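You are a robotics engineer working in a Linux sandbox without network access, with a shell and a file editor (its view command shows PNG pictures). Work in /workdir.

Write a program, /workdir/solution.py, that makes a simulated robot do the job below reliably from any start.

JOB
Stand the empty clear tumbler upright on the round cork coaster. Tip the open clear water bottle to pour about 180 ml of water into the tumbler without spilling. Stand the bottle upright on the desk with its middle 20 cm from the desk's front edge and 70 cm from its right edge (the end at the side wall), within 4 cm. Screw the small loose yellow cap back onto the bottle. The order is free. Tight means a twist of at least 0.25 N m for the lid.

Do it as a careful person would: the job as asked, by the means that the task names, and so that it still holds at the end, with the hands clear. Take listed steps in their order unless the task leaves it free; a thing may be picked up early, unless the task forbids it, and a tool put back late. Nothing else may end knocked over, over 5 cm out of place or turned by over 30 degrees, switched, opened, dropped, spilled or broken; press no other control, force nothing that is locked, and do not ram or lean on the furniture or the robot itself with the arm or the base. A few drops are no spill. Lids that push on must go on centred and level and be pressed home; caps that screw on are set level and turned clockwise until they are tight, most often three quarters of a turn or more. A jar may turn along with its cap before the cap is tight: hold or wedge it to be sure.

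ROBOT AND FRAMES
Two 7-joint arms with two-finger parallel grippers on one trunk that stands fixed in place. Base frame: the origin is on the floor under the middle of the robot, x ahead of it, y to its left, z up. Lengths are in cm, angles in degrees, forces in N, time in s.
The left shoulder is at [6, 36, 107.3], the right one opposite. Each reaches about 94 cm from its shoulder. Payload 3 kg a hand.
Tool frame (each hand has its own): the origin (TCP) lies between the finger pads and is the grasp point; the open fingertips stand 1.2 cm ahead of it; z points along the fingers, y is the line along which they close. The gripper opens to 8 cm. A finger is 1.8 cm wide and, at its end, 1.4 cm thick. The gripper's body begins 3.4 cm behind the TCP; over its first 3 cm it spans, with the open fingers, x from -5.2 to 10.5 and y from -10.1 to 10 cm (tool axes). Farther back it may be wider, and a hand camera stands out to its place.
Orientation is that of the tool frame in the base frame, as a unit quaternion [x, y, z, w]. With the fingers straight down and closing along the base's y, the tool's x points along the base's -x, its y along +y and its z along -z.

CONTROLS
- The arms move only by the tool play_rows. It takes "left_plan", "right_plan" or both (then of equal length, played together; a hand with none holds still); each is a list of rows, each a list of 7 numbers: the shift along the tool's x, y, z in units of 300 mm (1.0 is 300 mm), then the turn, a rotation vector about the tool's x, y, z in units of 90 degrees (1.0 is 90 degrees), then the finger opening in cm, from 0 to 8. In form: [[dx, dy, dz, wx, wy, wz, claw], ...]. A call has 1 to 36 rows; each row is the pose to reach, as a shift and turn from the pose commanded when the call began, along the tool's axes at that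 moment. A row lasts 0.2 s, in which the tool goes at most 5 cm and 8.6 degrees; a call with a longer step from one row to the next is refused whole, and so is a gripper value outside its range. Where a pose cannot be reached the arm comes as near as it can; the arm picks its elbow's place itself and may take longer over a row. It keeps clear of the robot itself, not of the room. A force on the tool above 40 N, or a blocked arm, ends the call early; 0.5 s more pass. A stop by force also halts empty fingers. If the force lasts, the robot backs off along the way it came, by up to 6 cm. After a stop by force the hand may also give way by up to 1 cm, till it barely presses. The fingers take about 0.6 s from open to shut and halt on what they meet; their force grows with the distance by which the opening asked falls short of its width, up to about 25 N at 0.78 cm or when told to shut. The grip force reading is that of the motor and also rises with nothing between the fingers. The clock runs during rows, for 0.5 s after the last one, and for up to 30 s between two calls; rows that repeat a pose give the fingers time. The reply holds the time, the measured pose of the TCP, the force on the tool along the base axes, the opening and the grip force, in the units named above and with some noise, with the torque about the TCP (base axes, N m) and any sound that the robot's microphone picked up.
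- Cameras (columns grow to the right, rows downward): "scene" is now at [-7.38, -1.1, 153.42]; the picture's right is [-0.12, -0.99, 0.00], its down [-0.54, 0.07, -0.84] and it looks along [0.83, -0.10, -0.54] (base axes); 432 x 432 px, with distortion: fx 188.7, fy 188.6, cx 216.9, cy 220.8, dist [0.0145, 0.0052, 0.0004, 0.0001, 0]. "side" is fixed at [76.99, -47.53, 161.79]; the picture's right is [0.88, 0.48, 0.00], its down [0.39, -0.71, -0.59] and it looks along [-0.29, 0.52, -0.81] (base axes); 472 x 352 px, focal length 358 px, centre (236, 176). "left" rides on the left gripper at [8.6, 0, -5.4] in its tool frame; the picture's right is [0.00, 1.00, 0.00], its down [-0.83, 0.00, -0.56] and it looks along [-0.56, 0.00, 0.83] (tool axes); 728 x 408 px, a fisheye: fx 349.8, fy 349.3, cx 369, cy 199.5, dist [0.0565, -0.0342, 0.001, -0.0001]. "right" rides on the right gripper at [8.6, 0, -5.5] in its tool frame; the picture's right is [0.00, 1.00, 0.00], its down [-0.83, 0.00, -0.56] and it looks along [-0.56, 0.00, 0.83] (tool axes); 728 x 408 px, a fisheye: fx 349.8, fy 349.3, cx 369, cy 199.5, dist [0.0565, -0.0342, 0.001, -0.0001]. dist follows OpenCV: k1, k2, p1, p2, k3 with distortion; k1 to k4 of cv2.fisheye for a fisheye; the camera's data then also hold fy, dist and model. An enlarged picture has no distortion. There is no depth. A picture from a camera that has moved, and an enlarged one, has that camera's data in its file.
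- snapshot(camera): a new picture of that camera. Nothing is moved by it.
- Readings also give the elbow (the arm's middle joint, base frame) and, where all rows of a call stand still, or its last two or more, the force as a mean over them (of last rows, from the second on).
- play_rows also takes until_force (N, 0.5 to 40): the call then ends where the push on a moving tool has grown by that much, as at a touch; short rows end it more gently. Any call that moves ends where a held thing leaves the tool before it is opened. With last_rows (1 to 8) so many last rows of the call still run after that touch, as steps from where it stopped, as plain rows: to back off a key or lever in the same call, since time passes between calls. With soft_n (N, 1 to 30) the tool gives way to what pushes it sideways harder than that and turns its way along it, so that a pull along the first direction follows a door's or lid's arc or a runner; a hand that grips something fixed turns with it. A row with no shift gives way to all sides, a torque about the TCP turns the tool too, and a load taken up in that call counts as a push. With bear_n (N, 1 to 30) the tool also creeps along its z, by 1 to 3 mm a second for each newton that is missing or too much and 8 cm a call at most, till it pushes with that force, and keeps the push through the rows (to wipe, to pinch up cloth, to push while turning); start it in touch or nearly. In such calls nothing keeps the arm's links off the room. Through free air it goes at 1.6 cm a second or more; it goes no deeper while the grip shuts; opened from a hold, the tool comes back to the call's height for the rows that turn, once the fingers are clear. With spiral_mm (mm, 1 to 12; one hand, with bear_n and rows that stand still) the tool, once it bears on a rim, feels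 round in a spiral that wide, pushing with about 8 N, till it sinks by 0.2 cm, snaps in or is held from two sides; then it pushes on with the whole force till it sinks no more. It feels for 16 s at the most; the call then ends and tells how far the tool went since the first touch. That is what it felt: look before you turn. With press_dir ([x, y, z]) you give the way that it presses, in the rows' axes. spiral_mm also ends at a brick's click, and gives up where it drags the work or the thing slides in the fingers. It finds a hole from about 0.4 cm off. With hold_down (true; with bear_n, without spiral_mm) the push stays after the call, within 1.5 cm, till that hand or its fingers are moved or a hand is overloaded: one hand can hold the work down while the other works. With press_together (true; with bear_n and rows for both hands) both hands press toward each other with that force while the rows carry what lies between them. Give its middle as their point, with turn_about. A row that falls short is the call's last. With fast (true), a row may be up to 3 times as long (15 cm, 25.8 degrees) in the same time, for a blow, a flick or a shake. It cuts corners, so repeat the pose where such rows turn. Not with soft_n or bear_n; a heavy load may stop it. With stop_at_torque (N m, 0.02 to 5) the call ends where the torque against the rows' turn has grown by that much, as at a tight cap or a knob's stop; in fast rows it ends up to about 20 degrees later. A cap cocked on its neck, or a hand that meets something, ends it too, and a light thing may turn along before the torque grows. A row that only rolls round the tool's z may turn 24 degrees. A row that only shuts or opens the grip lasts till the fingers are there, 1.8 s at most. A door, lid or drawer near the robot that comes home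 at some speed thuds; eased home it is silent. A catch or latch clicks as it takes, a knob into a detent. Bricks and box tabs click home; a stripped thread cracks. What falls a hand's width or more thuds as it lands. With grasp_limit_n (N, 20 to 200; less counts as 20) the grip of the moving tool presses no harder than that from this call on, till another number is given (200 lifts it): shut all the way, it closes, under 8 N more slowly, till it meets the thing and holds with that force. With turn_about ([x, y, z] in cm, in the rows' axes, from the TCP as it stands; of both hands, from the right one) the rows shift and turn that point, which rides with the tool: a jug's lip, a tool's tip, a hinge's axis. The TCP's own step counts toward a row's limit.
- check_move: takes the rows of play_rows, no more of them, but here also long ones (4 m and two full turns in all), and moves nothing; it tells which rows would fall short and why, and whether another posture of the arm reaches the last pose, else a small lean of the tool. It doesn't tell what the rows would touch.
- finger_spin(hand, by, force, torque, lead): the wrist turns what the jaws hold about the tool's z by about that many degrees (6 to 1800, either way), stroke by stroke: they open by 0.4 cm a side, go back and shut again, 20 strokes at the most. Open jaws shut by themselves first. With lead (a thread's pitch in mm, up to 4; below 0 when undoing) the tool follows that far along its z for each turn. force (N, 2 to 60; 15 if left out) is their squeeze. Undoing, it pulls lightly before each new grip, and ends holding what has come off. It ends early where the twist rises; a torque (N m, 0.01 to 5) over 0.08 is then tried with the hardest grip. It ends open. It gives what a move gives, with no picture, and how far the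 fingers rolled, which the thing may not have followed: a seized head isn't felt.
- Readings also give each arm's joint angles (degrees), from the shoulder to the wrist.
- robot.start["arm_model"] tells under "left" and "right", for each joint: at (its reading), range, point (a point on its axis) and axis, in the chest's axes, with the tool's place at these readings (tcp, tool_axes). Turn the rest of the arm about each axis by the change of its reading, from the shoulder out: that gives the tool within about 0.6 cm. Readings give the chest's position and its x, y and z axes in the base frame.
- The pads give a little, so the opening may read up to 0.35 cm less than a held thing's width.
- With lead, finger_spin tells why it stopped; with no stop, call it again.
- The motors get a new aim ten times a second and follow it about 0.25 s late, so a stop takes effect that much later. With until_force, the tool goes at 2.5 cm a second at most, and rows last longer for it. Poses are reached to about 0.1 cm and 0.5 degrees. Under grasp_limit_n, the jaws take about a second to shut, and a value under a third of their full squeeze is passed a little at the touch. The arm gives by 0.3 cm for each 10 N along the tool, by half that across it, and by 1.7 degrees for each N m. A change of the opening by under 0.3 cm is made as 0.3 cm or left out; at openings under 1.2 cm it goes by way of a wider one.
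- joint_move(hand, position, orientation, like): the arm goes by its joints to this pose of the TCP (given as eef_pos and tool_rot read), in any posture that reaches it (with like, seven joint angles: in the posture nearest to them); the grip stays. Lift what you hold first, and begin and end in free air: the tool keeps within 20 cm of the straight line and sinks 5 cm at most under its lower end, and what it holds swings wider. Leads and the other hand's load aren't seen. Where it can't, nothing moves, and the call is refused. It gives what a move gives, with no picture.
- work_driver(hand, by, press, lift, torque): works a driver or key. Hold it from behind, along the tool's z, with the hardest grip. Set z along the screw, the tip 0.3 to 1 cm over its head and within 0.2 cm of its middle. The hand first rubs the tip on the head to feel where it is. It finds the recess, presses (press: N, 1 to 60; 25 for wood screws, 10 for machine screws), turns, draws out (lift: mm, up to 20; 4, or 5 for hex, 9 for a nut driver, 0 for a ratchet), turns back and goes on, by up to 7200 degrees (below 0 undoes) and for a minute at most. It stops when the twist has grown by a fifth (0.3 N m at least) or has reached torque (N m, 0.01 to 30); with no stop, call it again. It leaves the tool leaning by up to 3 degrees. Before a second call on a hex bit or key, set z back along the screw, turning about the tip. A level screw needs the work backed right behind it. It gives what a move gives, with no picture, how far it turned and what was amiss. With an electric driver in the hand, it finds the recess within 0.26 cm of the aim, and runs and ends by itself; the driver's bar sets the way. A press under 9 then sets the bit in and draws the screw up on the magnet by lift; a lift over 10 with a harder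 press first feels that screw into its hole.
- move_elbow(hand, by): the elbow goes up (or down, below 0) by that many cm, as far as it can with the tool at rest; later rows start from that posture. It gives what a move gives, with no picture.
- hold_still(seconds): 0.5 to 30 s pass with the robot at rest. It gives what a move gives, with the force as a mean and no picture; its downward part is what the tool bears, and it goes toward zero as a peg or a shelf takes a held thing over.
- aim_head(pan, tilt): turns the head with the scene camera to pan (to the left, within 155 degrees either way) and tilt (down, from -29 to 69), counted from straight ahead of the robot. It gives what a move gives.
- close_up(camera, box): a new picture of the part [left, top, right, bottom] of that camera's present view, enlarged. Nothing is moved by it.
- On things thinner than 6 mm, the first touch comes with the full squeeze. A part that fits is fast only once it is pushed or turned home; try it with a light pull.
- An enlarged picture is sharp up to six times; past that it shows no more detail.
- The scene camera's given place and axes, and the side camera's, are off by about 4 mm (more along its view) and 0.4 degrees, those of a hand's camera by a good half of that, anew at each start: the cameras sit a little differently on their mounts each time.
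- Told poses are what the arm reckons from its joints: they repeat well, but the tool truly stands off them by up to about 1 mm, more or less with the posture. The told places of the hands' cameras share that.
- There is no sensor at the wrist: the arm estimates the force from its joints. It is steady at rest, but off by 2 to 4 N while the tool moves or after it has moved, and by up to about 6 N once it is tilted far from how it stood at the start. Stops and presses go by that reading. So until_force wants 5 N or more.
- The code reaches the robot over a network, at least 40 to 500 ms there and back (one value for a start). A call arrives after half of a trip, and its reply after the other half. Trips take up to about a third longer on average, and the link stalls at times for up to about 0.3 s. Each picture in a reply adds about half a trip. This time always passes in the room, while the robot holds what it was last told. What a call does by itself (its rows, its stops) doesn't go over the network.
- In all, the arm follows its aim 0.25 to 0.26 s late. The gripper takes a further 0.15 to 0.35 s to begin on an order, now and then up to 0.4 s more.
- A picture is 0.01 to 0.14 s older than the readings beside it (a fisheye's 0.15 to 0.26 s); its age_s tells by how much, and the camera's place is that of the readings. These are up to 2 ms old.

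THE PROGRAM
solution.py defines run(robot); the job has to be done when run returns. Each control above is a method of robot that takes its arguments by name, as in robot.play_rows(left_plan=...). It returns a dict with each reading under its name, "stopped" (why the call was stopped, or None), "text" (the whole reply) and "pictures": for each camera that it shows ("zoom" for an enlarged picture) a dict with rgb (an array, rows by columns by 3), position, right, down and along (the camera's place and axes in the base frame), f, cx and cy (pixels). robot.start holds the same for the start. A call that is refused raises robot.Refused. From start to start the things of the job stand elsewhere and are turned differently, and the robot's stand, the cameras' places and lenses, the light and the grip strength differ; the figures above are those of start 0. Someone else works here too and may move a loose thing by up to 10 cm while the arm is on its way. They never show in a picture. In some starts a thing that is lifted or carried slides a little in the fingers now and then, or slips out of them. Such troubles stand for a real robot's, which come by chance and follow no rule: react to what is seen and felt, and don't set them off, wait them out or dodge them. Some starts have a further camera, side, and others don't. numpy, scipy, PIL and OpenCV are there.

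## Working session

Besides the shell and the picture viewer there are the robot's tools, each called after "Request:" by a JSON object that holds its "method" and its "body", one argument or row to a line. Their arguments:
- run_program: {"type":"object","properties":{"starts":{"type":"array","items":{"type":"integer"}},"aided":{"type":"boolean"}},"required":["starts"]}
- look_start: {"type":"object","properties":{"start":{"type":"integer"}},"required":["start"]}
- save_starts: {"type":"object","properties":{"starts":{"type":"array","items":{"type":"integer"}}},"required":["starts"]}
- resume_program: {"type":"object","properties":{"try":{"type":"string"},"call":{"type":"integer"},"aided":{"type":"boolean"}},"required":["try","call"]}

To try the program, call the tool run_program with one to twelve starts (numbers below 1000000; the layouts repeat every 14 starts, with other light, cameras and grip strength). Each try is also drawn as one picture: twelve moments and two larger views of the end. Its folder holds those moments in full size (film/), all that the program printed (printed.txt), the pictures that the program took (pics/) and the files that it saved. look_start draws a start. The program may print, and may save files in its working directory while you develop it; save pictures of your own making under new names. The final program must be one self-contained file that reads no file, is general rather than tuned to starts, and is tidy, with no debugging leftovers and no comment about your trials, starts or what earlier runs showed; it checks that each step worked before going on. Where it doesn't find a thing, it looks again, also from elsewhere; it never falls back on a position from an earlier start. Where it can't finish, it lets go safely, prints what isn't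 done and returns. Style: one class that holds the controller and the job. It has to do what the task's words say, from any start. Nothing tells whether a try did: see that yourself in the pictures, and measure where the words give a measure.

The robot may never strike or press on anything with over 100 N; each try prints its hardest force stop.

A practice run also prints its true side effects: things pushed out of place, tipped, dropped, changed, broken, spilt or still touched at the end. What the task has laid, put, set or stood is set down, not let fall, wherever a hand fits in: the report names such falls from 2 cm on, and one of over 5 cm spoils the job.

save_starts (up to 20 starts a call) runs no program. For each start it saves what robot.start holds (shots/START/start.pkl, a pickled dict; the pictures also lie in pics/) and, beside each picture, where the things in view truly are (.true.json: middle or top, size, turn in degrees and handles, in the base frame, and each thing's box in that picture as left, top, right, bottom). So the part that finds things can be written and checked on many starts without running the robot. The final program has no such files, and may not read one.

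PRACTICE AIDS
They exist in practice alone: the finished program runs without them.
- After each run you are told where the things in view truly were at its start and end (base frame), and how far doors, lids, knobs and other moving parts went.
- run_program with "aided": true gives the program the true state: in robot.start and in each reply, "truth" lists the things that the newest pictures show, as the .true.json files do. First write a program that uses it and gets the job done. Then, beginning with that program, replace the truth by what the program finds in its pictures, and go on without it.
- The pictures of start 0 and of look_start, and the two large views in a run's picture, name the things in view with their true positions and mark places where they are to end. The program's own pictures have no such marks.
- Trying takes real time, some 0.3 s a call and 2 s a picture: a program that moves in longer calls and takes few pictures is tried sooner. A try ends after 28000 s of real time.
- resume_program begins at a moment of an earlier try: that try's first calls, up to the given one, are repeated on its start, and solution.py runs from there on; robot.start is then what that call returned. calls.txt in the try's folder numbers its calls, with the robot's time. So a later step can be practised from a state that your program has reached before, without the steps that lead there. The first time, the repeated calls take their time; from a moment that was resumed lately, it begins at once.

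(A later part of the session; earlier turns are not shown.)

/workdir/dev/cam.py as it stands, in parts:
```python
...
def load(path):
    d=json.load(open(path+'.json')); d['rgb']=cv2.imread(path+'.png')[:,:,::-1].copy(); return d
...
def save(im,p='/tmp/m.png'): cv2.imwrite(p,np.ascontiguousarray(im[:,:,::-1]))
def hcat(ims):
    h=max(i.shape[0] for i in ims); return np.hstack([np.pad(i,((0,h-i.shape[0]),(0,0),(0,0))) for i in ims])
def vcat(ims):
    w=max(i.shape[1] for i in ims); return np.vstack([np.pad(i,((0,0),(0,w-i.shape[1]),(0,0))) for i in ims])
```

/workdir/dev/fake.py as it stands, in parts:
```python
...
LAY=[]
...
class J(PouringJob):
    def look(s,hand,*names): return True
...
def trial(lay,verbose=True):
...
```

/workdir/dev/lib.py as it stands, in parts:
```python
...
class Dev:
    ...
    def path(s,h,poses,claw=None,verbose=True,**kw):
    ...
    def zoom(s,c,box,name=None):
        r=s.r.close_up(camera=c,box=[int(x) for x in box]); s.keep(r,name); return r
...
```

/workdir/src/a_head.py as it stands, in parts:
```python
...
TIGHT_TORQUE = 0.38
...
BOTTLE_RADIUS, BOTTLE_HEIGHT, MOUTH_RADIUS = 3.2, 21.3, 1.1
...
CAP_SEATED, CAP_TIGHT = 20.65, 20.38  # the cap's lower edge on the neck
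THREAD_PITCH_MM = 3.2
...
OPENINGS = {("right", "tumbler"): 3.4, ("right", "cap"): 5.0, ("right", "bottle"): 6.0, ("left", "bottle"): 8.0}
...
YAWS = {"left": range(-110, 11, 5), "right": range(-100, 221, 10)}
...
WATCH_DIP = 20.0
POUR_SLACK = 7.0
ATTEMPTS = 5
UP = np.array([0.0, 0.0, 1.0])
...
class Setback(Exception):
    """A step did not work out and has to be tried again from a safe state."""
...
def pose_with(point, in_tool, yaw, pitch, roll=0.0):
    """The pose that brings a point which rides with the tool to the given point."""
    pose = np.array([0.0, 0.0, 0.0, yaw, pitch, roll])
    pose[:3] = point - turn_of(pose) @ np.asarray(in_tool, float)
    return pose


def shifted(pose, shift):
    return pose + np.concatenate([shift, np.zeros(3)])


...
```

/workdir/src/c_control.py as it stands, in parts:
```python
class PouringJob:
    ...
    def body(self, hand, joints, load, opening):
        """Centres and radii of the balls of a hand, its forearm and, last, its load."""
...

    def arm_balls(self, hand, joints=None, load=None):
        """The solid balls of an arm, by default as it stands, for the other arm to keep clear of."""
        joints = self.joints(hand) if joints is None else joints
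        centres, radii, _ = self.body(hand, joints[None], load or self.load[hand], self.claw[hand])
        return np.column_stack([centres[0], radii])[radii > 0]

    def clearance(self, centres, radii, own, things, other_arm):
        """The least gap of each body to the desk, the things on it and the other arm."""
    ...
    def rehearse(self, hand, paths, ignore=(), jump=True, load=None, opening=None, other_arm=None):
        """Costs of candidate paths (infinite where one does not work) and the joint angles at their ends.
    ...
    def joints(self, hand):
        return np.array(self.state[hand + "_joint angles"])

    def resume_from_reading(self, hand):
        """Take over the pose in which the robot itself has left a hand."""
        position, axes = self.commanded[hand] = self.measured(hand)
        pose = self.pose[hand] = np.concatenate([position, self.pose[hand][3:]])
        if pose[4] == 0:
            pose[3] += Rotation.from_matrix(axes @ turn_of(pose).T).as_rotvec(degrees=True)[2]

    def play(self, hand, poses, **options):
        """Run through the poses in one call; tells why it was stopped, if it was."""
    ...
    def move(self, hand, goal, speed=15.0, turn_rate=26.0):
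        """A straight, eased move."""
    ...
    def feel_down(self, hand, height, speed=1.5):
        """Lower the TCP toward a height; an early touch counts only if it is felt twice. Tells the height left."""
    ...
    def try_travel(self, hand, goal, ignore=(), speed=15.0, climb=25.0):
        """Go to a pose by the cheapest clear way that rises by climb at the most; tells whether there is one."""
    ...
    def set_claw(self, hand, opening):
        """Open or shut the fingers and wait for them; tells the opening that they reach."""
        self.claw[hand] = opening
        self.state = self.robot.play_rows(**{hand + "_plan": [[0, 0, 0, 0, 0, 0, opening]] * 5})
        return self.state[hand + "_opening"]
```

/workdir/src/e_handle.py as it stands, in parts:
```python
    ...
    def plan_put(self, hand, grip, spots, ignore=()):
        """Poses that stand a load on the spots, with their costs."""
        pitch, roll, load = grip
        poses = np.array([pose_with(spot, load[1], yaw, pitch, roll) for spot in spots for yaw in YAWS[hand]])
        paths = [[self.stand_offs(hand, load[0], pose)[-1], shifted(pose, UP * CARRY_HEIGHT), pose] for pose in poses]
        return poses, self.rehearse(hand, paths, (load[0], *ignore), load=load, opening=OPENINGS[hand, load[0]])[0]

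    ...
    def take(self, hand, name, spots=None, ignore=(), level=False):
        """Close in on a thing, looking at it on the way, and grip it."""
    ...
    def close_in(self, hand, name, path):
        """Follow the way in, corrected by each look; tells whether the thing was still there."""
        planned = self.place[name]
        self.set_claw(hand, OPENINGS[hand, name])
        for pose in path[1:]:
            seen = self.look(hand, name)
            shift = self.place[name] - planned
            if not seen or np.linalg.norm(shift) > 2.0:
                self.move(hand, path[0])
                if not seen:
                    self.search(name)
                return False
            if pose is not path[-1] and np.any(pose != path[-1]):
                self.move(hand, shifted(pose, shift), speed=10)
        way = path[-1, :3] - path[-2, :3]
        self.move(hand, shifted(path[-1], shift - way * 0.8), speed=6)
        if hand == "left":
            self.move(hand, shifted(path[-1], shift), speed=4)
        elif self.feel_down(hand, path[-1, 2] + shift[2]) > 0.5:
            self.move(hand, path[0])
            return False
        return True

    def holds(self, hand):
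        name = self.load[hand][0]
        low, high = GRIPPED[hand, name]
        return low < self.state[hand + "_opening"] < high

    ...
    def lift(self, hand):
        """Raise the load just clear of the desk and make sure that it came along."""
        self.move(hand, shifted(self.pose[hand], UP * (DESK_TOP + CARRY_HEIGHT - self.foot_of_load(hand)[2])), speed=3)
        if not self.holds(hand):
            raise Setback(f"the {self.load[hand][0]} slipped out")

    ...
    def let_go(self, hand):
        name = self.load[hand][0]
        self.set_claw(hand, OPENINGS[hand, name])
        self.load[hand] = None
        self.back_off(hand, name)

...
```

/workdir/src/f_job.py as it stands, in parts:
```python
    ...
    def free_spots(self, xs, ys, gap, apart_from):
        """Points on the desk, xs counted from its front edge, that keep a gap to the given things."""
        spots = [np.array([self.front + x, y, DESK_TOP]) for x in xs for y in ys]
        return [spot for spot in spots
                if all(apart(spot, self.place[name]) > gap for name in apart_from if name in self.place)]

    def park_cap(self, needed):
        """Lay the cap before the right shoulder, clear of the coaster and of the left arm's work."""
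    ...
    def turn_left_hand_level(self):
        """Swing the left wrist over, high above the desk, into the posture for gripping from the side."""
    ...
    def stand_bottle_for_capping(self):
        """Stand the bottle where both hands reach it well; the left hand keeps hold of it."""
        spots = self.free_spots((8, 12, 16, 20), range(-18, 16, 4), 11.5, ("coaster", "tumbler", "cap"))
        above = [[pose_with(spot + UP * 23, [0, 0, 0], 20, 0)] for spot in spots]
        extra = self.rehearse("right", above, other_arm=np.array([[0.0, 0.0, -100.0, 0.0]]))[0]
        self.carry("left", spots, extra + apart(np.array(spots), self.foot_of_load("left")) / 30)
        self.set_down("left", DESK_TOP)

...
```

```bash
cd /workdir; cat dev/fake.py dev/cam.py dev/kin.py build.py
```

```text
"""kinematic stand-in for the robot, to test the planner offline"""
import sys,pickle,copy,time,json,glob; sys.path[:0]=['/workdir','/workdir/dev']
import numpy as np, job, kin
from job import *
np.set_printoptions(precision=1,suppress=True,linewidth=200)
START=pickle.load(open('/workdir/shots/0/start.pkl','rb'))
LAY=[]
for s in range(14):
    th={}
    for f in glob.glob(f'/workdir/shots/{s}/pics/*.true.json'):
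        for t in json.load(open(f))['things']: th[t['name']]=t.get('centre',t.get('top'))[:2]
    th.setdefault('lid',{2:[74,.7],3:[69,1],4:[69,5.4],5:[69,5.9],6:[69,3],10:[64,8],13:[64,8]}.get(s))
    LAY.append(dict(tumbler=th['tumbler'],coaster=th['coaster'],bottle=th['water bottle'],cap=th['lid'],desk=th['desk']))
class Fake:
    Refused=ValueError
    def __init__(s): s.start=copy.deepcopy({k:v for k,v in START.items() if k!='pictures'}); s.st=dict(s.start); s.t=0; s.calls=0
    def put(s,h,q):
        p,R,_,_=s.job.kinematics(h,q[None]); s.st[h+'_joint angles']=q.tolist(); s.st[h+'_eef_pos']=p[0].tolist(); s.st[h+'_tool_rot']=Rotation.from_matrix(R[0]).as_quat().tolist()
    def play_rows(s,left_plan=None,right_plan=None,**kw):
        h='left' if left_plan else 'right'; rows=np.array(left_plan or right_plan); assert len(rows)<=36
        p=np.array(s.st[h+'_eef_pos']); R=Rotation.from_quat(s.st[h+'_tool_rot']); q=np.array(s.st[h+'_joint angles'])
        P=p+R.apply(rows[:,:3]*30); RR=R*Rotation.from_rotvec(rows[:,3:6]*90,degrees=True)
        assert np.linalg.norm(np.diff(np.vstack([p,P]),axis=0),axis=1).max()<5.0
        assert np.degrees((Rotation.concatenate([R,RR])[:-1].inv()*RR).magnitude()).max()<8.6
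        import warnings; warnings.simplefilter('ignore')
        for a,e in zip(P,RR.as_euler('ZYZ',degrees=True)):
            q=s.job.follow(h,q[None],np.array([[*a,e[0],180-e[1],e[2]]]),3)[0][0]
        s.put(h,q); s.st['stopped']=None; s.t+=len(rows)*.2+.6; s.calls+=1
        s.st[h+'_opening']=rows[-1,6] or s.job.width(h)
        return dict(s.st)
    def joint_move(s,hand,position,orientation,like):
        q=kin.ik(hand,position,Rotation.from_quat(orientation).as_matrix(),.5); s.put(hand,q[np.argmin(np.linalg.norm(q-like,axis=1))]); s.st['stopped']=None; return dict(s.st)
class J(PouringJob):
    def look(s,hand,*names): return True
    def width(s,h): return np.mean(GRIPPED[h,s.taking[h]])
    def take(s,hand,name,*a,**k):
        s.taking[hand]=name; super().take(hand,name,*a,**k); s.log.append(f"{hand[0]}:{name}{s.pose[hand][3:5]}")
    def set_down(s,hand,h):
        super().set_down(hand,h); s.log.append(f"put{s.foot_of_load(hand)[:2]}y{s.pose[hand][3]:.0f}")
    def plan_pour(s):
        r=super().plan_pour(); s.log.append(f"pour{r[0]} view{r[1][3]:.0f},{apart(r[1],s.place['tumbler']):.0f}"); return r
    def pour(s,side):
        s.tilt_to(side,60,20); s.tilt_to(side,93,20); s.tilt_to(side,0,30); s.poured=180
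    def fit_cap(s):
        s.park_cap(True)
        if not s.load['left']: s.take('left','bottle'); s.set_down('left',DESK_TOP)
        s.take('right','cap',level=True); s.lift('right')
        s.travel('right',pose_with(s.place['bottle']+UP*25,[0,0,0],40,0)); s.load['right']=None; s.set_claw('right',6); s.cap_is_tight=True
def trial(lay,verbose=True):
    f=Fake(); j=f.job=J(f); j.taking={}; j.log=[]
    j.front=lay['desk'][0]-42.5; j.goal=np.array([j.front+20,lay['desk'][1]-12,75])
    j.place={k:np.array([*v,75.]) for k,v in lay.items() if k!='desk'}
    t=time.time(); res='ok'
    try:
        j.rest('left'); j.rest('right')
        for st in (j.place_tumbler,j.pour_water,j.fit_cap,j.place_bottle): st()
        j.rest('right')
    except Setback as e: res=f'FAIL {st.__name__}: {e}'
    return f"{res} cpu{time.time()-t:.0f} sim{f.t:.0f} n{f.calls} | "+' '.join(j.log)
if __name__=='__main__':
    for i in map(int,sys.argv[1:]): print(i,trial(LAY[i]),flush=True)
import numpy as np, cv2, json, pickle
def load(path):
    d=json.load(open(path+'.json')); d['rgb']=cv2.imread(path+'.png')[:,:,::-1].copy(); return d
def project(c,P):
    P=np.asarray(P,float)-np.asarray(c['position'])
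    x=P@np.asarray(c['right']); y=P@np.asarray(c['down']); z=P@np.asarray(c['along'])
    f=c['f']; fy=c.get('fy',f); m=c.get('model')
    if m=='fisheye':
        r=np.hypot(x,y)+1e-12; th=np.arctan2(r,z); k=c['dist']; t2=th*th
        s=th*(1+t2*(k[0]+t2*(k[1]+t2*(k[2]+t2*k[3]))))/r
        u,v=x*s,y*s
    else:
        u,v=x/z,y/z
        if m=='radial':
            k1,k2,p1,p2,k3=c['dist']; r2=u*u+v*v; g=1+r2*(k1+r2*(k2+r2*k3))
            u,v=u*g+2*p1*u*v+p2*(r2+2*u*u), v*g+p1*(r2+2*v*v)+2*p2*u*v
    return np.stack([c['cx']+f*u,c['cy']+fy*v],-1)
def plane(c,o,ex,ey,xs,ys):
    X,Y=np.meshgrid(xs,ys)
    P=np.asarray(o,float)+X[...,None]*np.asarray(ex,float)+Y[...,None]*np.asarray(ey,float)
    uv=project(c,P).astype(np.float32)
    return cv2.remap(c['rgb'],uv[...,0],uv[...,1],cv2.INTER_LINEAR)
def elevation(c,xy,z0,z1,w,res,grid=True):
    d=np.array(xy)-np.asarray(c['position'])[:2]; d/=np.linalg.norm(d)
    xs=np.arange(-w,w,res); zs=np.arange(z1,z0,-res)
    im=plane(c,[*xy,0],[d[1],-d[0],0],[0,0,1],xs,zs).copy()
    if grid:
        for z in range(int(np.ceil(z0)),int(z1)+1):
            r=int(round((z1-z)/res)); cv2.line(im,(0,r),(12,r),(0,255,255),1); cv2.putText(im,str(z),(14,r+4),0,.4,(0,255,255),1); cv2.line(im,(im.shape[1]-12,r),(im.shape[1],r),(0,255,255),1)
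        for x in range(-int(w),int(w)+1):
            r=int(round((x+w)/res)); cv2.line(im,(r,0),(r,12),(0,255,255),1)
    return im
def save(im,p='/tmp/m.png'): cv2.imwrite(p,np.ascontiguousarray(im[:,:,::-1]))
def hcat(ims):
    h=max(i.shape[0] for i in ims); return np.hstack([np.pad(i,((0,h-i.shape[0]),(0,0),(0,0))) for i in ims])
def vcat(ims):
    w=max(i.shape[1] for i in ims); return np.vstack([np.pad(i,((0,0),(0,w-i.shape[1]),(0,0))) for i in ims])
import numpy as np
from lib import *
def RZ(a):
    a=np.asarray(a,float); c,s=np.cos(a),np.sin(a); o=np.zeros_like(a)
    return np.stack([c,-s,o,s,c,o,o,o,o+1],-1).reshape(a.shape+(3,3))
def RY(a):
    a=np.asarray(a,float); c,s=np.cos(a),np.sin(a); o=np.zeros_like(a)
    return np.stack([c,o,s,o,o+1,o,-s,o,c],-1).reshape(a.shape+(3,3))
UP=np.array([8.25,0,31.6]); FORE=np.array([-8.25,0,38.4]); HAND=np.array([-8.8,0,20.7])
LIM=np.array([[-164.0, 164.0], [-99.0, 99.0], [-164.0, 164.0], [6.0, 174.0], [-164.0, 164.0], [-33.0, 179.0], [-209.0, 119.0]])
def sg(h): s=1 if h=='right' else -1; return np.array([s,1,s,1,s,1,s])
def sh(h): return np.array([6,36 if h=='left' else -36,107.3])
def fk(h,q):
    a=np.radians(q)*sg(h); a=np.moveaxis(a,-1,0)
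    R3=RZ(a[0])@RY(a[1])@RZ(a[2]); E=sh(h)+R3@UP; R4=R3@RY(a[3]); W=E+R4@FORE
    R5=R4@RZ(a[4]); R6=R5@RY(a[5]); return W+R6@HAND,R6@RZ(a[6]),E,W,R4,R5,R6
def ik(h,p,R,step=2.):
    s=sg(h); q7=np.radians(np.arange(LIM[6,0],LIM[6,1],step))*s[6]
    R6=R@RZ(-q7); d=sh(h)-(np.asarray(p)-R6@HAND)
    lu,lf=np.linalg.norm(UP),np.linalg.norm(FORE)
    with np.errstate(invalid='ignore'):
        q4=np.arccos(((d*d).sum(1)-lu*lu-lf*lf)/(2*lu*lf))+np.arctan2(UP[0],UP[2])-np.arctan2(FORE[0],FORE[2])
        v4=-(RY(-q4)@UP)-FORE; v6=np.einsum('nji,nj->ni',R6,d)
        half=np.arccos(v4[:,2]/np.hypot(v6[:,0],v6[:,2])); mid=np.arctan2(-v6[:,0],v6[:,2])
    out=[]
    for k in(1,-1):
        q6=mid+k*half; v5=np.einsum('nij,nj->ni',RY(q6),v6)
        q5=np.arctan2(v4[:,1],v4[:,0])-np.arctan2(v5[:,1],v5[:,0])
        R3=R6@RY(-q6)@RZ(-q5)@RY(-q4)
        for m in(1,-1):
            q=np.stack([np.arctan2(m*R3[:,1,2],m*R3[:,0,2]),m*np.arccos(np.clip(R3[:,2,2],-1,1)),np.arctan2(m*R3[:,2,1],-m*R3[:,2,0]),q4,q5,q6,q7],1)
            q=np.degrees(q)*s; q[:,:6]=(q[:,:6]+180)%360-180; out.append(q)
    q=np.vstack(out); return q[((q>LIM[:,0])&(q<LIM[:,1])).all(1)]
def margin(q): return np.minimum(q-LIM[:,0],LIM[:,1]-q).min(-1)
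def best(h,p,R,near=None,f=None):
    q=ik(h,p,R)
    if not len(q): return None
    _,_,E,W,*_=fk(h,q)
    ok=((W[:,2]>83)|(W[:,0]<45))&(E[:,2]>95)&(margin(q)>3)
    if f is not None: ok&=f(q)
    if not ok.any(): return None
    q=q[ok]; sc=np.minimum(margin(q),25)+0.1*W[ok,2]
    if near is not None: sc-=0.05*np.linalg.norm(q-near,axis=1)
    return q[np.argmax(sc)]
def things(r):
    o={}
    for t in r.get('truth') or []: o[t['name']]=t
    return o
def box(c,P,half):
    from cam import project
    u,v=project(c,P); H,W=c['rgb'].shape[:2]; u=np.clip(u,half,W-half); v=np.clip(v,half,H-half); return [u-half,v-half,u+half,v+half]
PROF=np.array([[0.15,2.6],[1.0,3.12],[13.6,3.12],[15,2.9],[19.3,1.15],[21.3,1.1]])
def held(theta):
    z=np.linspace(PROF[0,0],21.3,400); r=np.interp(z,*PROF.T); t=np.radians(theta)
    # water where z cos - x sin < 21.3 cos - 1.1 sin  (x toward the lip)
    x0=(1.1*np.sin(t)-(21.3-z)*np.cos(t))/max(np.sin(t),1e-6); c=np.clip(x0/r,-1,1)
    return np.trapezoid(r*r*(np.arccos(c)-c*np.sqrt(1-c*c)),z)
def upright(h):
    z=np.linspace(PROF[0,0],h,400); return np.trapezoid(np.pi*np.interp(z,*PROF.T)**2,z)
import glob
open('/workdir/job.py','w').write(''.join(open(f).read() for f in sorted(glob.glob('/workdir/src/*.py'))))
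```

```bash
cd /workdir; ls runs/007_start0/pics | head -30; head -20 runs/007_start0/calls.txt | cut -c1-150; python3 - <<'E'
import sys; sys.path[:0]=['dev']
from cam import *
ims=[]
for s in (1,9):
    p=f'shots/{s}/pics/000_'
    sc=cv2.resize(load(p+'scene')['rgb'],None,fx=1.7,fy=1.7)
    ims.append(hcat([sc[:816],vcat([load(p+'left')['rgb'],load(p+'right')['rgb']])]))
save(vcat(ims))
E
```

```text
085_left.json
085_left.png
091_right.json
091_right.png
093_right.json
093_right.png
097_right.json
097_right.png
105_right.json
105_right.png
107_right.json
107_right.png
109_right.json
109_right.png
110_side.json
110_side.png
1 1.8 s play_rows
2 2.0 s snapshot
3 3.9 s play_rows
4 6.0 s play_rows
5 7.7 s hold_still
6 9.0 s play_rows
7 10.7 s hold_still
8 10.8 s snapshot
9 14.6 s play_rows
10 17.0 s play_rows
11 19.0 s play_rows
12 20.3 s play_rows
13 20.5 s snapshot
14 22.4 s play_rows
15 23.5 s play_rows
16 23.7 s snapshot
17 23.9 s close_up
18 28.4 s joint_move
19 30.6 s play_rows
20 30.8 s snapshot
```

View /tmp/m.png

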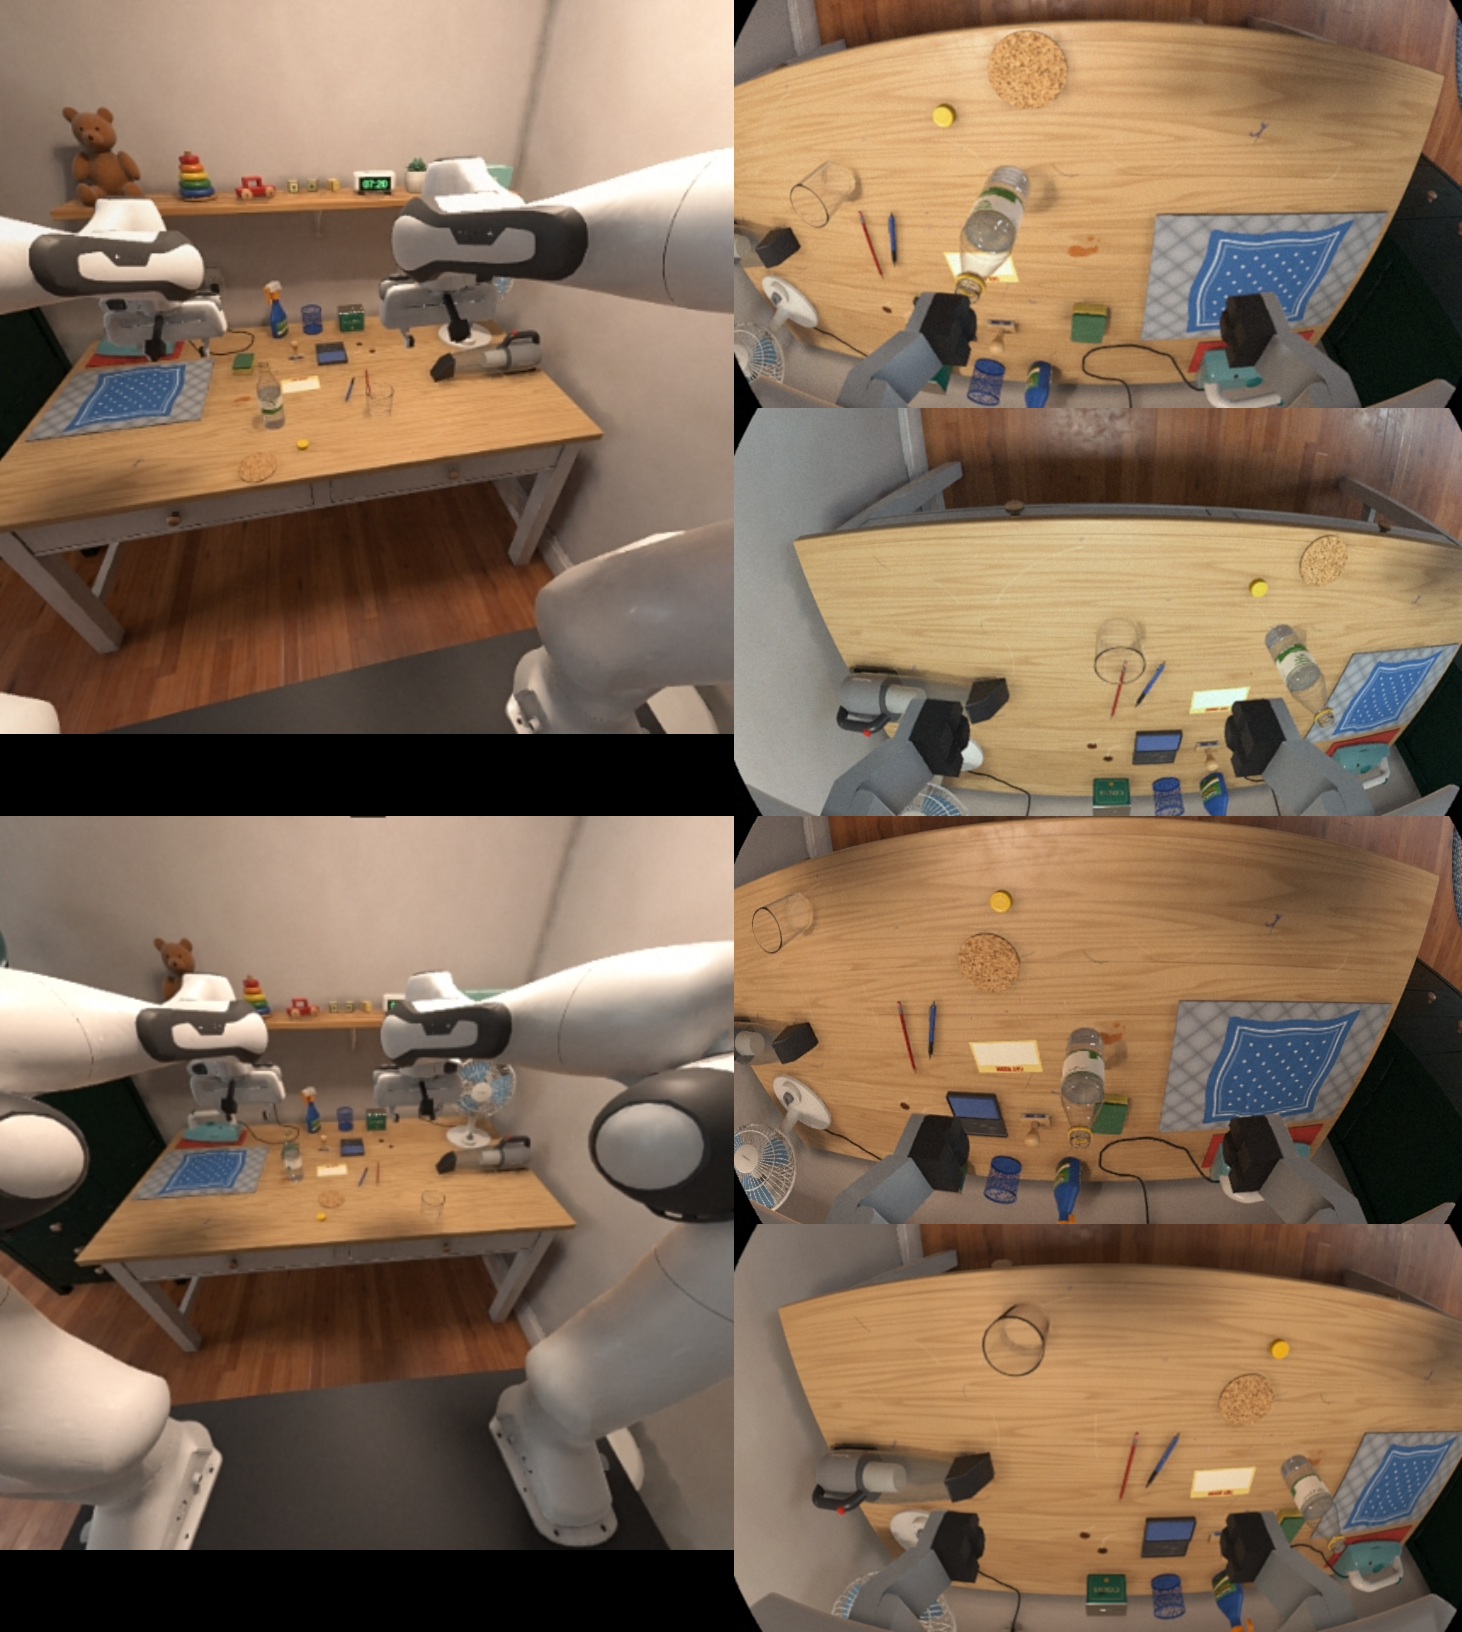

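```bash
cd /workdir; ls runs/005_start0/pics/*zoom.png | tr '\n' ' '; ls runs/0{08,09,10,11,12}_start0/pics/*.png | tr '\n' ' '; python3 - <<'E'
import sys,glob; sys.path[:0]=['dev']
from cam import *
fs=sorted(glob.glob('runs/005_start0/pics/*zoom.png'))
sel=[fs[i] for i in np.linspace(0,len(fs)-1,6).astype(int)]
print(sel)
ims=[cv2.resize(load(f[:-4])['rgb'],(560,560)) for f in sel]
save(vcat([hcat(ims[:3]),hcat(ims[3:])]))
E
```

```text
runs/005_start0/pics/044_zoom.png runs/005_start0/pics/048_zoom.png runs/005_start0/pics/052_zoom.png runs/005_start0/pics/055_zoom.png runs/005_start0/pics/059_zoom.png runs/005_start0/pics/063_zoom.png runs/005_start0/pics/066_zoom.png runs/005_start0/pics/070_zoom.png runs/005_start0/pics/076_zoom.png runs/005_start0/pics/079_zoom.png runs/005_start0/pics/082_zoom.png runs/008_start0/pics/111_side.png runs/008_start0/pics/115_right.png runs/008_start0/pics/122_right.png runs/008_start0/pics/125_right.png runs/009_start0/pics/123_right.png runs/011_start0/pics/112_side.png runs/011_start0/pics/113_right.png runs/012_start0/pics/112_side.png runs/012_start0/pics/113_right.png ['runs/005_start0/pics/044_zoom.png', 'runs/005_start0/pics/052_zoom.png', 'runs/005_start0/pics/059_zoom.png', 'runs/005_start0/pics/066_zoom.png', 'runs/005_start0/pics/076_zoom.png', 'runs/005_start0/pics/082_zoom.png']ls: cannot access 'runs/010_start0/pics/*.png': No such file or directory
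```

View /tmp/m.png

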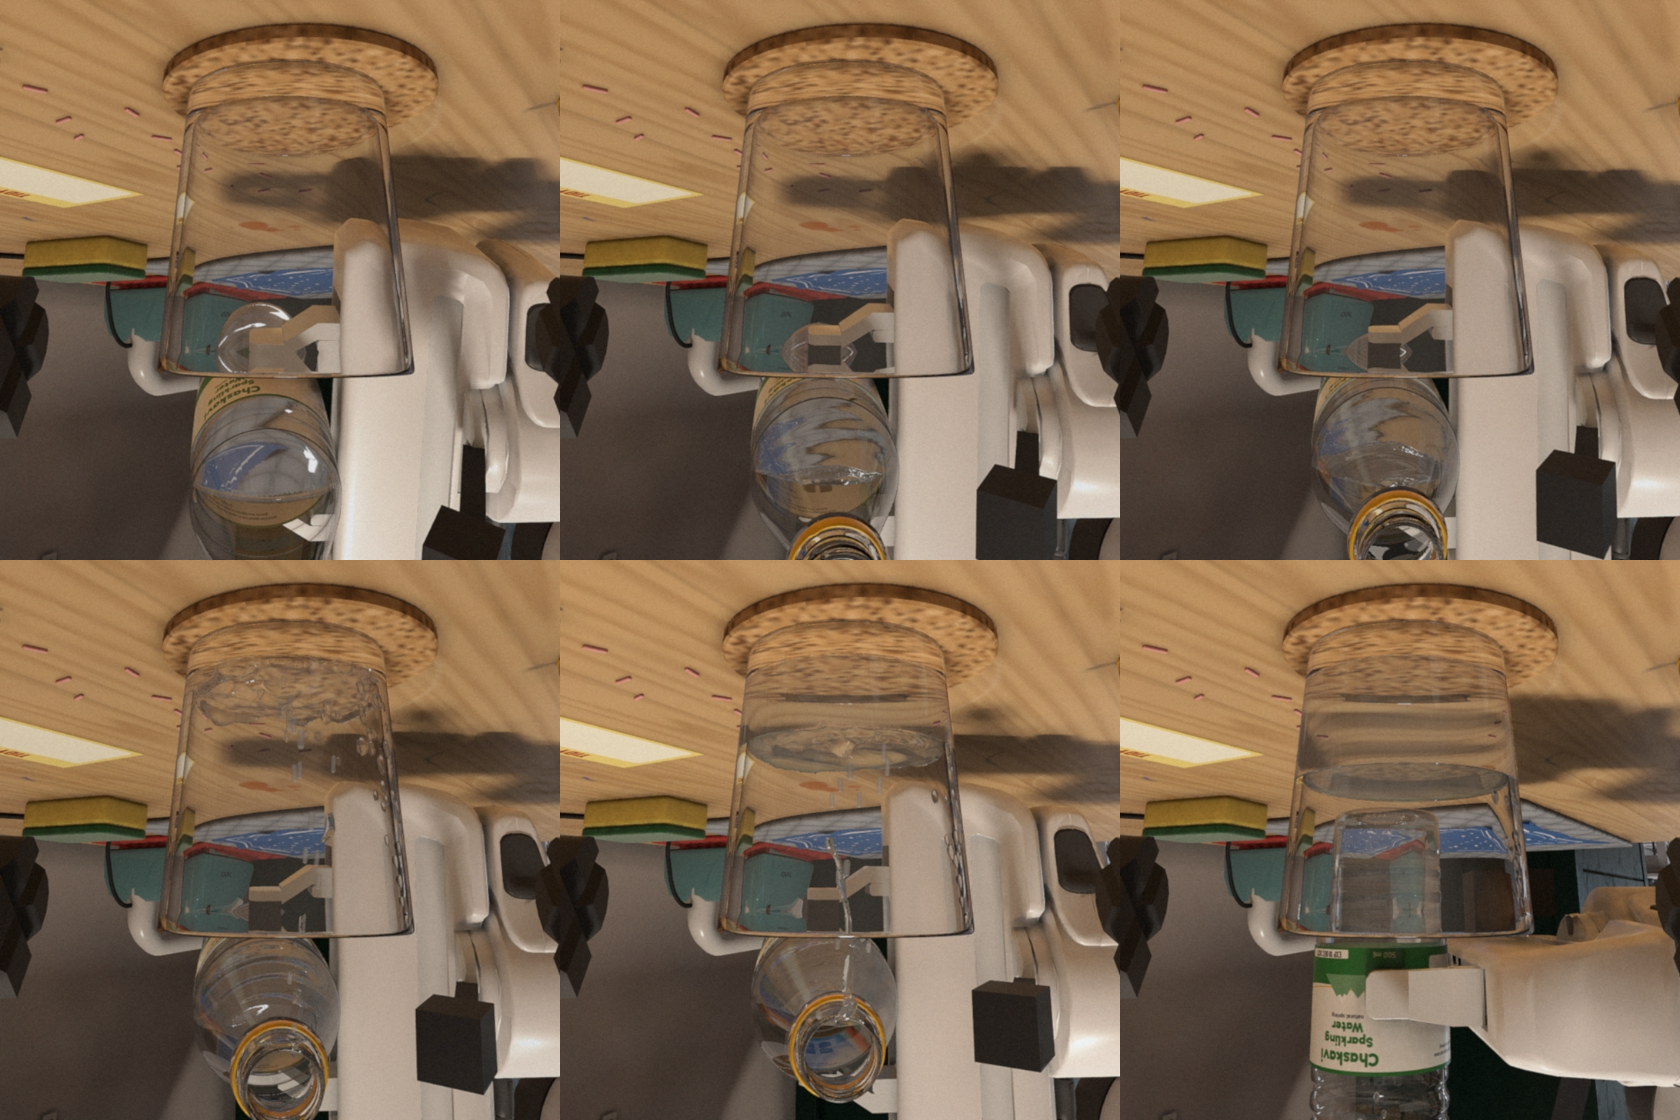

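```bash
cd /workdir; python3 - <<'E'
import re
p='src/c_control.py'; s=open(p).read()
s=s.replace('''        joints = self.joints(hand) if joints is None else joints
        centres, radii, _ = self.body(hand, joints[None], load or self.load[hand], self.claw[hand])
''','''        joints = self.joints(hand) if joints is None else joints
        carried = self.load[hand] if self.load[hand] and self.load[hand][0] not in self.place else None
        centres, radii, _ = self.body(hand, joints[None], carried, self.claw[hand])
''').replace('def arm_balls(self, hand, joints=None, load=None):','def arm_balls(self, hand, joints=None):')
open(p,'w').write(s)
p='src/e_handle.py'; s=open(p).read()
s=s.replace('''        for pose in path[1:]:
            seen = self.look(hand, name)''','''        for stage in (1, 2):
            seen = self.look(hand, name)''').replace('''            if pose is not path[-1] and np.any(pose != path[-1]):
                self.move(hand, shifted(pose, shift), speed=10)''','''            if stage == 1:
                self.move(hand, shifted(path[1], shift), speed=10)''')
open(p,'w').write(s)
E
cat > src/g_rest.py <<'E'

    def fit_cap(self):
        if self.cap_is_tight:
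            return
        self.park_cap(needed=True)
        if not self.load["left"]:
            self.turn_left_hand_level()
            self.take("left", "bottle")
            self.lift("left")
            self.stand_bottle_for_capping()
        self.set_claw("left", OPENINGS["left", "bottle"])
        self.set_claw("left", 0.0)
        if not self.holds("left"):
            raise Setback("the left hand has lost the bottle")
        self.take("right", "cap", level=True)
        self.lift("right")
        self.bring_cap_over_neck()
        self.seat_cap()
        self.screw_cap()
        self.let_go("right")
        self.cap_is_tight = True

    def bring_cap_over_neck(self):
        """Carry the cap low to the bottle, then up over it, with room for the wrist to turn clockwise."""
        over = self.place["bottle"] + UP * (BOTTLE_HEIGHT + 2.0)
        poses = np.array([pose_with(over, self.load["right"][1], yaw, 0) for yaw in YAWS["right"]])
        turn = np.array([0, 0, 0, FIRST_TURN, 0, 0])
        cost, _ = self.rehearse("right", [[pose, shifted(pose, -UP * 2.5), shifted(pose, -UP * 2.5) - turn] for pose in poses], ("bottle",))
        pose = poses[np.argmin(cost + np.abs(poses[:, 3] - self.pose["right"][3]) / 200)]
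        if not np.isfinite(cost.min()) or not self.try_travel("right", pose, speed=12):
            raise Setback("there is no way to bring the cap over the bottle")
        if not self.holds("right"):
            raise Setback("the cap slipped out")

    def seat_cap(self):
        """Centre the cap over the neck by sight and let it down until it drops over the thread."""
        for _ in range(ATTEMPTS):
            for height in (BOTTLE_HEIGHT + 0.8, BOTTLE_HEIGHT + 0.4):
                self.move("right", shifted(self.pose["right"], UP * height - self.cap_on_bottle()), speed=3)
            self.feel_down("right", self.pose["right"][2] - (height - CAP_SEATED) - 0.3, speed=0.8)
            if self.cap_on_bottle()[2] > CAP_SEATED + 0.3:
                self.play("right", [self.pose["right"]] * 10, bear_n=8, spiral_mm=4)
            if self.cap_on_bottle()[2] < CAP_SEATED + 0.3:
                return
            self.move("right", shifted(self.pose["right"], UP), speed=3)
        raise Setback("the cap does not drop over the neck")

    def screw_cap(self):
        turn = np.array([0, 0, 0, FIRST_TURN, 0, 0])
        self.play("right", np.linspace(self.pose["right"], self.pose["right"] - turn, 17)[1:], bear_n=5, stop_at_torque=0.3)
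        self.cap_on_bottle()
        self.state = self.robot.finger_spin(hand="right", by=720, lead=THREAD_PITCH_MM, torque=TIGHT_TORQUE, force=25)
        print(self.state["text"][:300].replace("\n", " | "))
        self.resume_from_reading("right")
        self.claw["right"] = OPENINGS["right", "cap"]
        self.cap_on_bottle()
E
sed -i 's/^POUR_SLACK = 7.0/POUR_SLACK = 7.0\nFIRST_TURN = 100.0/' src/a_head.py
python3 build.py
python3 - <<'E'
p='/workdir/dev/fake.py'; s=open(p).read()
a=s.index("    def fit_cap(s):"); b=s.index("def trial")
s=s[:a]+'''    def seat_cap(s): s.log.append(f"capyaw{s.pose['right'][3]:.0f}"); s.move('right',shifted(s.pose['right'],-UP*2.6))
    def screw_cap(s): s.move('right',s.pose['right']-[0,0,0,100,0,0])
'''+s[b:]
open(p,'w').write(s)
E
(OMP_NUM_THREADS=1 python3 dev/fake.py 0 1 2 3 4 5 6 > /tmp/a.txt 2>&1 & OMP_NUM_THREADS=1 python3 dev/fake.py 7 8 9 10 11 12 13 > /tmp/b.txt 2>&1; wait); cat /tmp/a.txt /tmp/b.txt
```

```text
0 ok cpu4 sim168 n83 | r:cap[80. 12.] put[ 72. -36.]y80 r:tumbler[80.  0.] put[76.8  1.3]y80 l:bottle[-35.  90.] pour(-40, 1) view50,12 put[66. 10.]y-40 r:cap[10.  0.] capyaw40 r:bottle[-60.   0.] put[78. -9.]y-60
1 FAIL fit_cap: there is no way to bring the cap over the bottle cpu3 sim117 n59 | r:cap[10.  0.] put[ 72. -36.]y20 r:tumbler[20.  0.] put[63.7 13.7]y20 l:bottle[-90.  90.] pour(-75, 1) view60,12 put[78. -2.]y-95 r:cap[10.  0.]
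2 ok cpu4 sim170 n82 | r:cap[60. 12.] put[ 77. -36.]y60 r:tumbler[60. 10.] put[84.5 -4.3]y-20 l:bottle[-35.  90.] pour(-30, 1) view60,12 put[71.  6.]y-40 r:cap[10.  0.] capyaw40 r:bottle[-30.  12.] put[ 83. -14.]y-30
3 ok cpu4 sim159 n81 | r:cap[10.  0.] put[ 66. -36.]y20 r:tumbler[20.  0.] put[ 64.9 -11.9]y20 l:bottle[-30.  90.] pour(-50, 1) view40,12 put[70.  2.]y-45 r:cap[10.  0.] capyaw40 r:bottle[-60.   0.] put[ 78. -14.]y-60
4 ok cpu4 sim164 n82 | r:cap[20.  0.] put[ 72. -36.]y20 r:tumbler[20.  0.] put[79.5  0.4]y80 l:bottle[-45.  90.] pour(-45, 1) view40,12 put[66. 10.]y-45 r:cap[10.  0.] capyaw50 r:bottle[-50.   0.] put[78. -9.]y-50
5 ok cpu4 sim165 n82 | r:cap[40. 12.] put[ 72. -36.]y40 r:tumbler[40.  0.] put[79.5  0.9]y80 l:bottle[-45.  90.] pour(-45, 1) view40,12 put[66. 10.]y-45 r:cap[10.  0.] capyaw50 r:bottle[-50.   0.] put[78. -9.]y-50
6 ok cpu4 sim170 n83 | r:cap[90. 12.] put[ 72. -36.]y90 r:tumbler[90.  0.] put[79.5 -2. ]y90 l:bottle[-40.  90.] pour(-40, 1) view50,12 put[70.  6.]y-40 r:cap[10.  0.] capyaw40 r:bottle[-40.  12.] put[ 78. -14.]y-40
7 ok cpu4 sim163 n80 | r:cap[20. 12.] put[ 83. -30.]y-70 r:tumbler[-70.   0.] put[69.9 -6.7]y-70 l:bottle[-45.  90.] pour(-45, 1) view40,12 put[71.  6.]y-45 r:cap[10.  0.] capyaw30 r:bottle[-30.  12.] put[83. -9.]y-20
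8 ok cpu5 sim169 n84 | r:cap[10.  0.] put[ 72. -36.]y10 r:tumbler[10.  0.] put[76.7  8. ]y-50 l:bottle[-45.  90.] pour(-45, 1) view50,12 put[66. 14.]y-45 r:cap[10.  0.] capyaw40 r:bottle[-20.  12.] put[78. -4.]y-20
9 ok cpu5 sim170 n82 | r:cap[0. 0.] put[ 78. -42.]y0 r:tumbler[ 0. 10.] put[78.8  6.2]y0 l:bottle[-25.  90.] pour(-35, 1) view50,12 put[66. 14.]y-35 r:cap[10.  0.] capyaw40 r:bottle[-20.  12.] put[78. -9.]y-20
10 ok cpu5 sim167 n81 | r:cap[70.  0.] put[ 67. -36.]y70 r:tumbler[70. 10.] put[61.  18.7]y20 l:bottle[-100.   90.] pour(-75, 1) view30,12 put[73.  2.]y-105 r:cap[10.  0.] capyaw30 r:bottle[-40.  12.] put[73. -9.]y-40
11 ok cpu4 sim198 n97 | r:tumbler[10.  0.] put[73.7  6.4]y100 l:bottle[-40.  90.] pour(-40, 1) view50,12 put[61. -2.]y-50 r:cap[-40.  21.] put[ 61. -36.]y-10 l:bottle[-50.  90.] put[61. -2.]y-50 r:cap[-10.   0.] capyaw50 r:bottle[-50.   0.] put[73. -9.]y-50
12 ok cpu5 sim166 n82 | r:cap[10. 12.] put[ 72. -36.]y10 r:tumbler[10.  0.] put[66.3 -3.5]y10 l:bottle[-40.  90.] pour(-45, 1) view50,12 put[66. 10.]y-45 r:cap[10.  0.] capyaw50 r:bottle[-50.  12.] put[78. -4.]y-50
13 ok cpu4 sim168 n83 | r:cap[80.  0.] put[ 67. -36.]y80 r:tumbler[80.  0.] put[62.7  0.2]y80 l:bottle[-40.  90.] pour(-45, 1) view50,12 put[65. 14.]y-45 r:cap[10.  0.] capyaw50 r:bottle[-30.  12.] put[73. -9.]y-30
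```

```bash
cd /workdir; cat > /tmp/d.py <<'E'
import sys; sys.path[:0]=['/workdir/dev']
from fake import *
import fake
class K(J):
    def stand_bottle_for_capping(self):
        spots = self.free_spots((8, 12, 16, 20), range(-18, 16, 4), 11.5, ("coaster", "tumbler", "cap"))
        above = [[pose_with(spot + UP * 23, [0, 0, 0], 20, 0)] for spot in spots]
        extra = self.rehearse("right", above, other_arm=np.array([[0.0, 0.0, -100.0, 0.0]]))[0]
        _, _, _, yaw, pitch, roll = self.pose['left']
        poses,cost=self.plan_put('left',(pitch,roll,self.load['left']),spots)
        cost=cost.reshape(len(spots),-1)
        for s,e,c in zip(spots,extra,cost): print(s[:2],round(e,2),round(c.min(),2),YAWS['left'][c.argmin()])
        super().stand_bottle_for_capping()
    def bring_cap_over_neck(self):
        over = self.place["bottle"] + UP * (BOTTLE_HEIGHT + 2.0)
        poses = np.array([pose_with(over, self.load["right"][1], yaw, 0) for yaw in YAWS["right"]])
        c,q=self.rehearse("right", poses[:,None], ("bottle",))
        print(c); print(q[8:20])
        super().bring_cap_over_neck()
fake.J=K
print(trial(LAY[1]))
E
OMP_NUM_THREADS=1 python3 /tmp/d.py
```

```text
[ 66. -18.] 0.0 inf -110
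[ 66. -14.] 0.0 inf -110
[ 66. -10.] 0.0 inf -110
[66. -6.] 0.0 inf -110
[66. -2.] 0.0 inf -110
[66.  2.] 0.0 inf -110
[ 70. -18.] 0.0 inf -110
[ 70. -14.] 0.0 inf -110
[ 70. -10.] 0.0 inf -110
[70. -6.] 0.0 inf -110
[70. -2.] 0.0 inf -110
[70.  2.] 0.0 inf -110
[ 74. -18.] 0.0 inf -110
[ 74. -14.] 0.0 inf -110
[ 74. -10.] 0.0 inf -110
[74. -6.] 0.0 inf -110
[74. -2.] 0.0 inf -110
[74.  2.] 0.0 inf -110
[74.  6.] inf inf -110
[ 78. -18.] 0.0 inf -110
[ 78. -14.] 0.0 inf -110
[ 78. -10.] 0.0 inf -110
[78. -6.] 0.0 inf -110
[78. -2.] 1.46 4.52 -95
[78.  2.] inf 3.14 -95
[78.  6.] inf 3.42 -95
[78. 10.] inf 3.58 -95
[78. 14.] inf 1.3 -95
[inf inf inf inf inf inf inf inf inf inf inf inf inf inf inf inf inf inf inf inf inf inf inf inf inf inf inf inf inf inf inf inf inf]
[[ 27.7  65.5  -9.   27.    8.2  88.7  43.7]
 [ 27.3  65.4  -7.4  27.    6.7  88.6  34. ]
 [ 26.8  65.3  -5.8  27.    5.3  88.6  24.3]
 [ 26.4  65.3  -4.2  27.    3.8  88.6  14.5]
 [ 26.   65.3  -2.6  27.    2.4  88.5   4.8]
 [ 25.6  65.2  -1.   27.    0.9  88.5  -4.9]
 [ 25.1  65.2   0.6  27.   -0.6  88.5 -14.6]
 [ 24.7  65.2   2.2  27.   -2.   88.5 -24.4]
 [ 24.3  65.2   3.8  27.   -3.5  88.5 -34.1]
 [ 23.8  65.3   5.4  27.   -4.9  88.5 -43.8]
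 [ 23.4  65.3   7.   27.   -6.4  88.5 -53.6]
 [ 23.   65.4   8.6  27.   -7.8  88.6 -63.3]]
FAIL fit_cap: there is no way to bring the cap over the bottle cpu4 sim117 n59 | r:cap[10.  0.] put[ 72. -36.]y20 r:tumbler[20.  0.] put[63.7 13.7]y20 l:bottle[-90.  90.] pour(-75, 1) view60,12 put[78. -2.]y-95 r:cap[10.  0.]
```

```bash
cd /workdir; cat > /tmp/d.py <<'E'
import sys; sys.path[:0]=['/workdir/dev']
from fake import *
import fake
class K(J):
    def stand_bottle_for_capping(self):
        _, _, _, yaw, pitch, roll = self.pose['left']; load=self.load['left']; print(self.joints('left'),self.pose['left'])
        for spot in ([66,-2,75],[66,-10,75],[62,-4,75],[74,-2,75]):
          for yaw in (-70,-50,-30,-15,0,15,30):
            pose=pose_with(np.array(spot,float),load[1],yaw,pitch,roll)
            c,q=self.rehearse('left',[[pose]],('tumbler','coaster'))
            fr=self.clearance(*self.body('left',q,load,8),self.place,self.arm_balls('right'))
            print(spot,yaw,c,q[0],fr)
        raise Setback('x')
fake.J=K
print(trial(LAY[1]))
E
OMP_NUM_THREADS=1 python3 /tmp/d.py
```

```text
[-40.2  73.1  54.1  92.4  58.9  47.4  39. ] [ 75.3  17.2  85.2 -75.   90.  180. ]
[66, -2, 75] -70 [1.3] [-33.5  86.2  68.1 101.6  82.8  22.3   6.1] [-5.4]
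[66, -2, 75] -50 [2.5] [-36.9  95.1  71.3 102.1 127.6  24.2 -44.3] [-2.6]
[66, -2, 75] -30 [3.5] [-36.1  95.1  67.3 109.6 149.7  49.7 -64.2] [-1.7]
[66, -2, 75] -15 [inf] [-32.7  97.9  67.1 112.4 156.6  69.9 -71.1] [0.5]
[66, -2, 75] 0 [inf] [-26.   99.   68.  111.1 161.8  89.7 -73.8] [1.4]
[66, -2, 75] 15 [inf] [-17.1  99.   70.5 105.4 164.  107.2 -74.5] [3.2]
[66, -2, 75] 30 [inf] [ -7.5  99.   75.1  95.9 164.  121.7 -75.4] [4.2]
[66, -10, 75] -70 [2.1] [-22.8  91.4  71.9  91.7  86.4  18.1   1.5] [-3.5]
[66, -10, 75] -50 [inf] [-25.   97.3  72.9  92.7 133.7  25.8 -49.2] [-7.1]
[66, -10, 75] -30 [inf] [-24.   98.3  69.9 100.2 153.1  51.9 -67. ] [1.4]
[66, -10, 75] -15 [inf] [-19.5  99.   69.7 102.  160.   72.2 -71.7] [3.4]
[66, -10, 75] 0 [inf] [-12.   99.   70.9  98.9 164.   90.9 -73.3] [4.1]
[66, -10, 75] 15 [inf] [ -3.   99.   74.8  91.3 164.  106.7 -75.1] [4.1]
[66, -10, 75] 30 [inf] [  7.7  99.   80.5  78.9 164.  119.4 -75.9] [6.4]
[62, -4, 75] -70 [1.4] [-35.   89.3  70.4 106.   90.3  19.   -5. ] [-1.1]
[62, -4, 75] -50 [2.4] [-37.   94.   69.2 108.1 133.4  29.5 -50.3] [-0.8]
[62, -4, 75] -30 [inf] [-36.   96.5  66.6 115.  150.4  55.  -67.8] [2.]
[62, -4, 75] -15 [inf] [-31.8  99.   66.4 117.  155.9  75.6 -73.4] [3.2]
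[62, -4, 75] 0 [inf] [-23.8  99.   67.2 114.9 161.7  95.8 -74.5] [3.9]
[62, -4, 75] 15 [inf] [-14.5  99.   70.1 108.6 164.  113.1 -74.9] [5.7]
[62, -4, 75] 30 [inf] [ -4.8  99.   74.8  98.7 164.  127.2 -75.3] [4.1]
[74, -2, 75] -70 [1.1] [-24.1  84.8  63.8  85.3  72.2  27.9  23.2] [-4.6]
[74, -2, 75] -50 [inf] [-28.8  98.7  77.1  84.6 112.5  15.5 -29.2] [-6.5]
[74, -2, 75] -30 [inf] [-29.   96.5  70.7  91.8 147.7  39.3 -59.2] [-4.3]
[74, -2, 75] -15 [inf] [-26.3  96.5  69.1  96.1 158.6  59.7 -66.8] [-2.2]
[74, -2, 75] 0 [inf] [-21.2  99.   70.7  95.4 164.   78.5 -71.6] [1.1]
[74, -2, 75] 15 [inf] [-13.3  99.   73.8  90.  164.   95.3 -74.2] [1.8]
[74, -2, 75] 30 [inf] [ -3.2  99.   78.8  79.6 164.  109.4 -75.6] [1.5]
FAIL pour_water: x cpu3 sim94 n46 | r:cap[10.  0.] put[ 72. -36.]y20 r:tumbler[20.  0.] put[63.7 13.7]y20 l:bottle[-90.  90.] pour(-75, 1) view60,12
```

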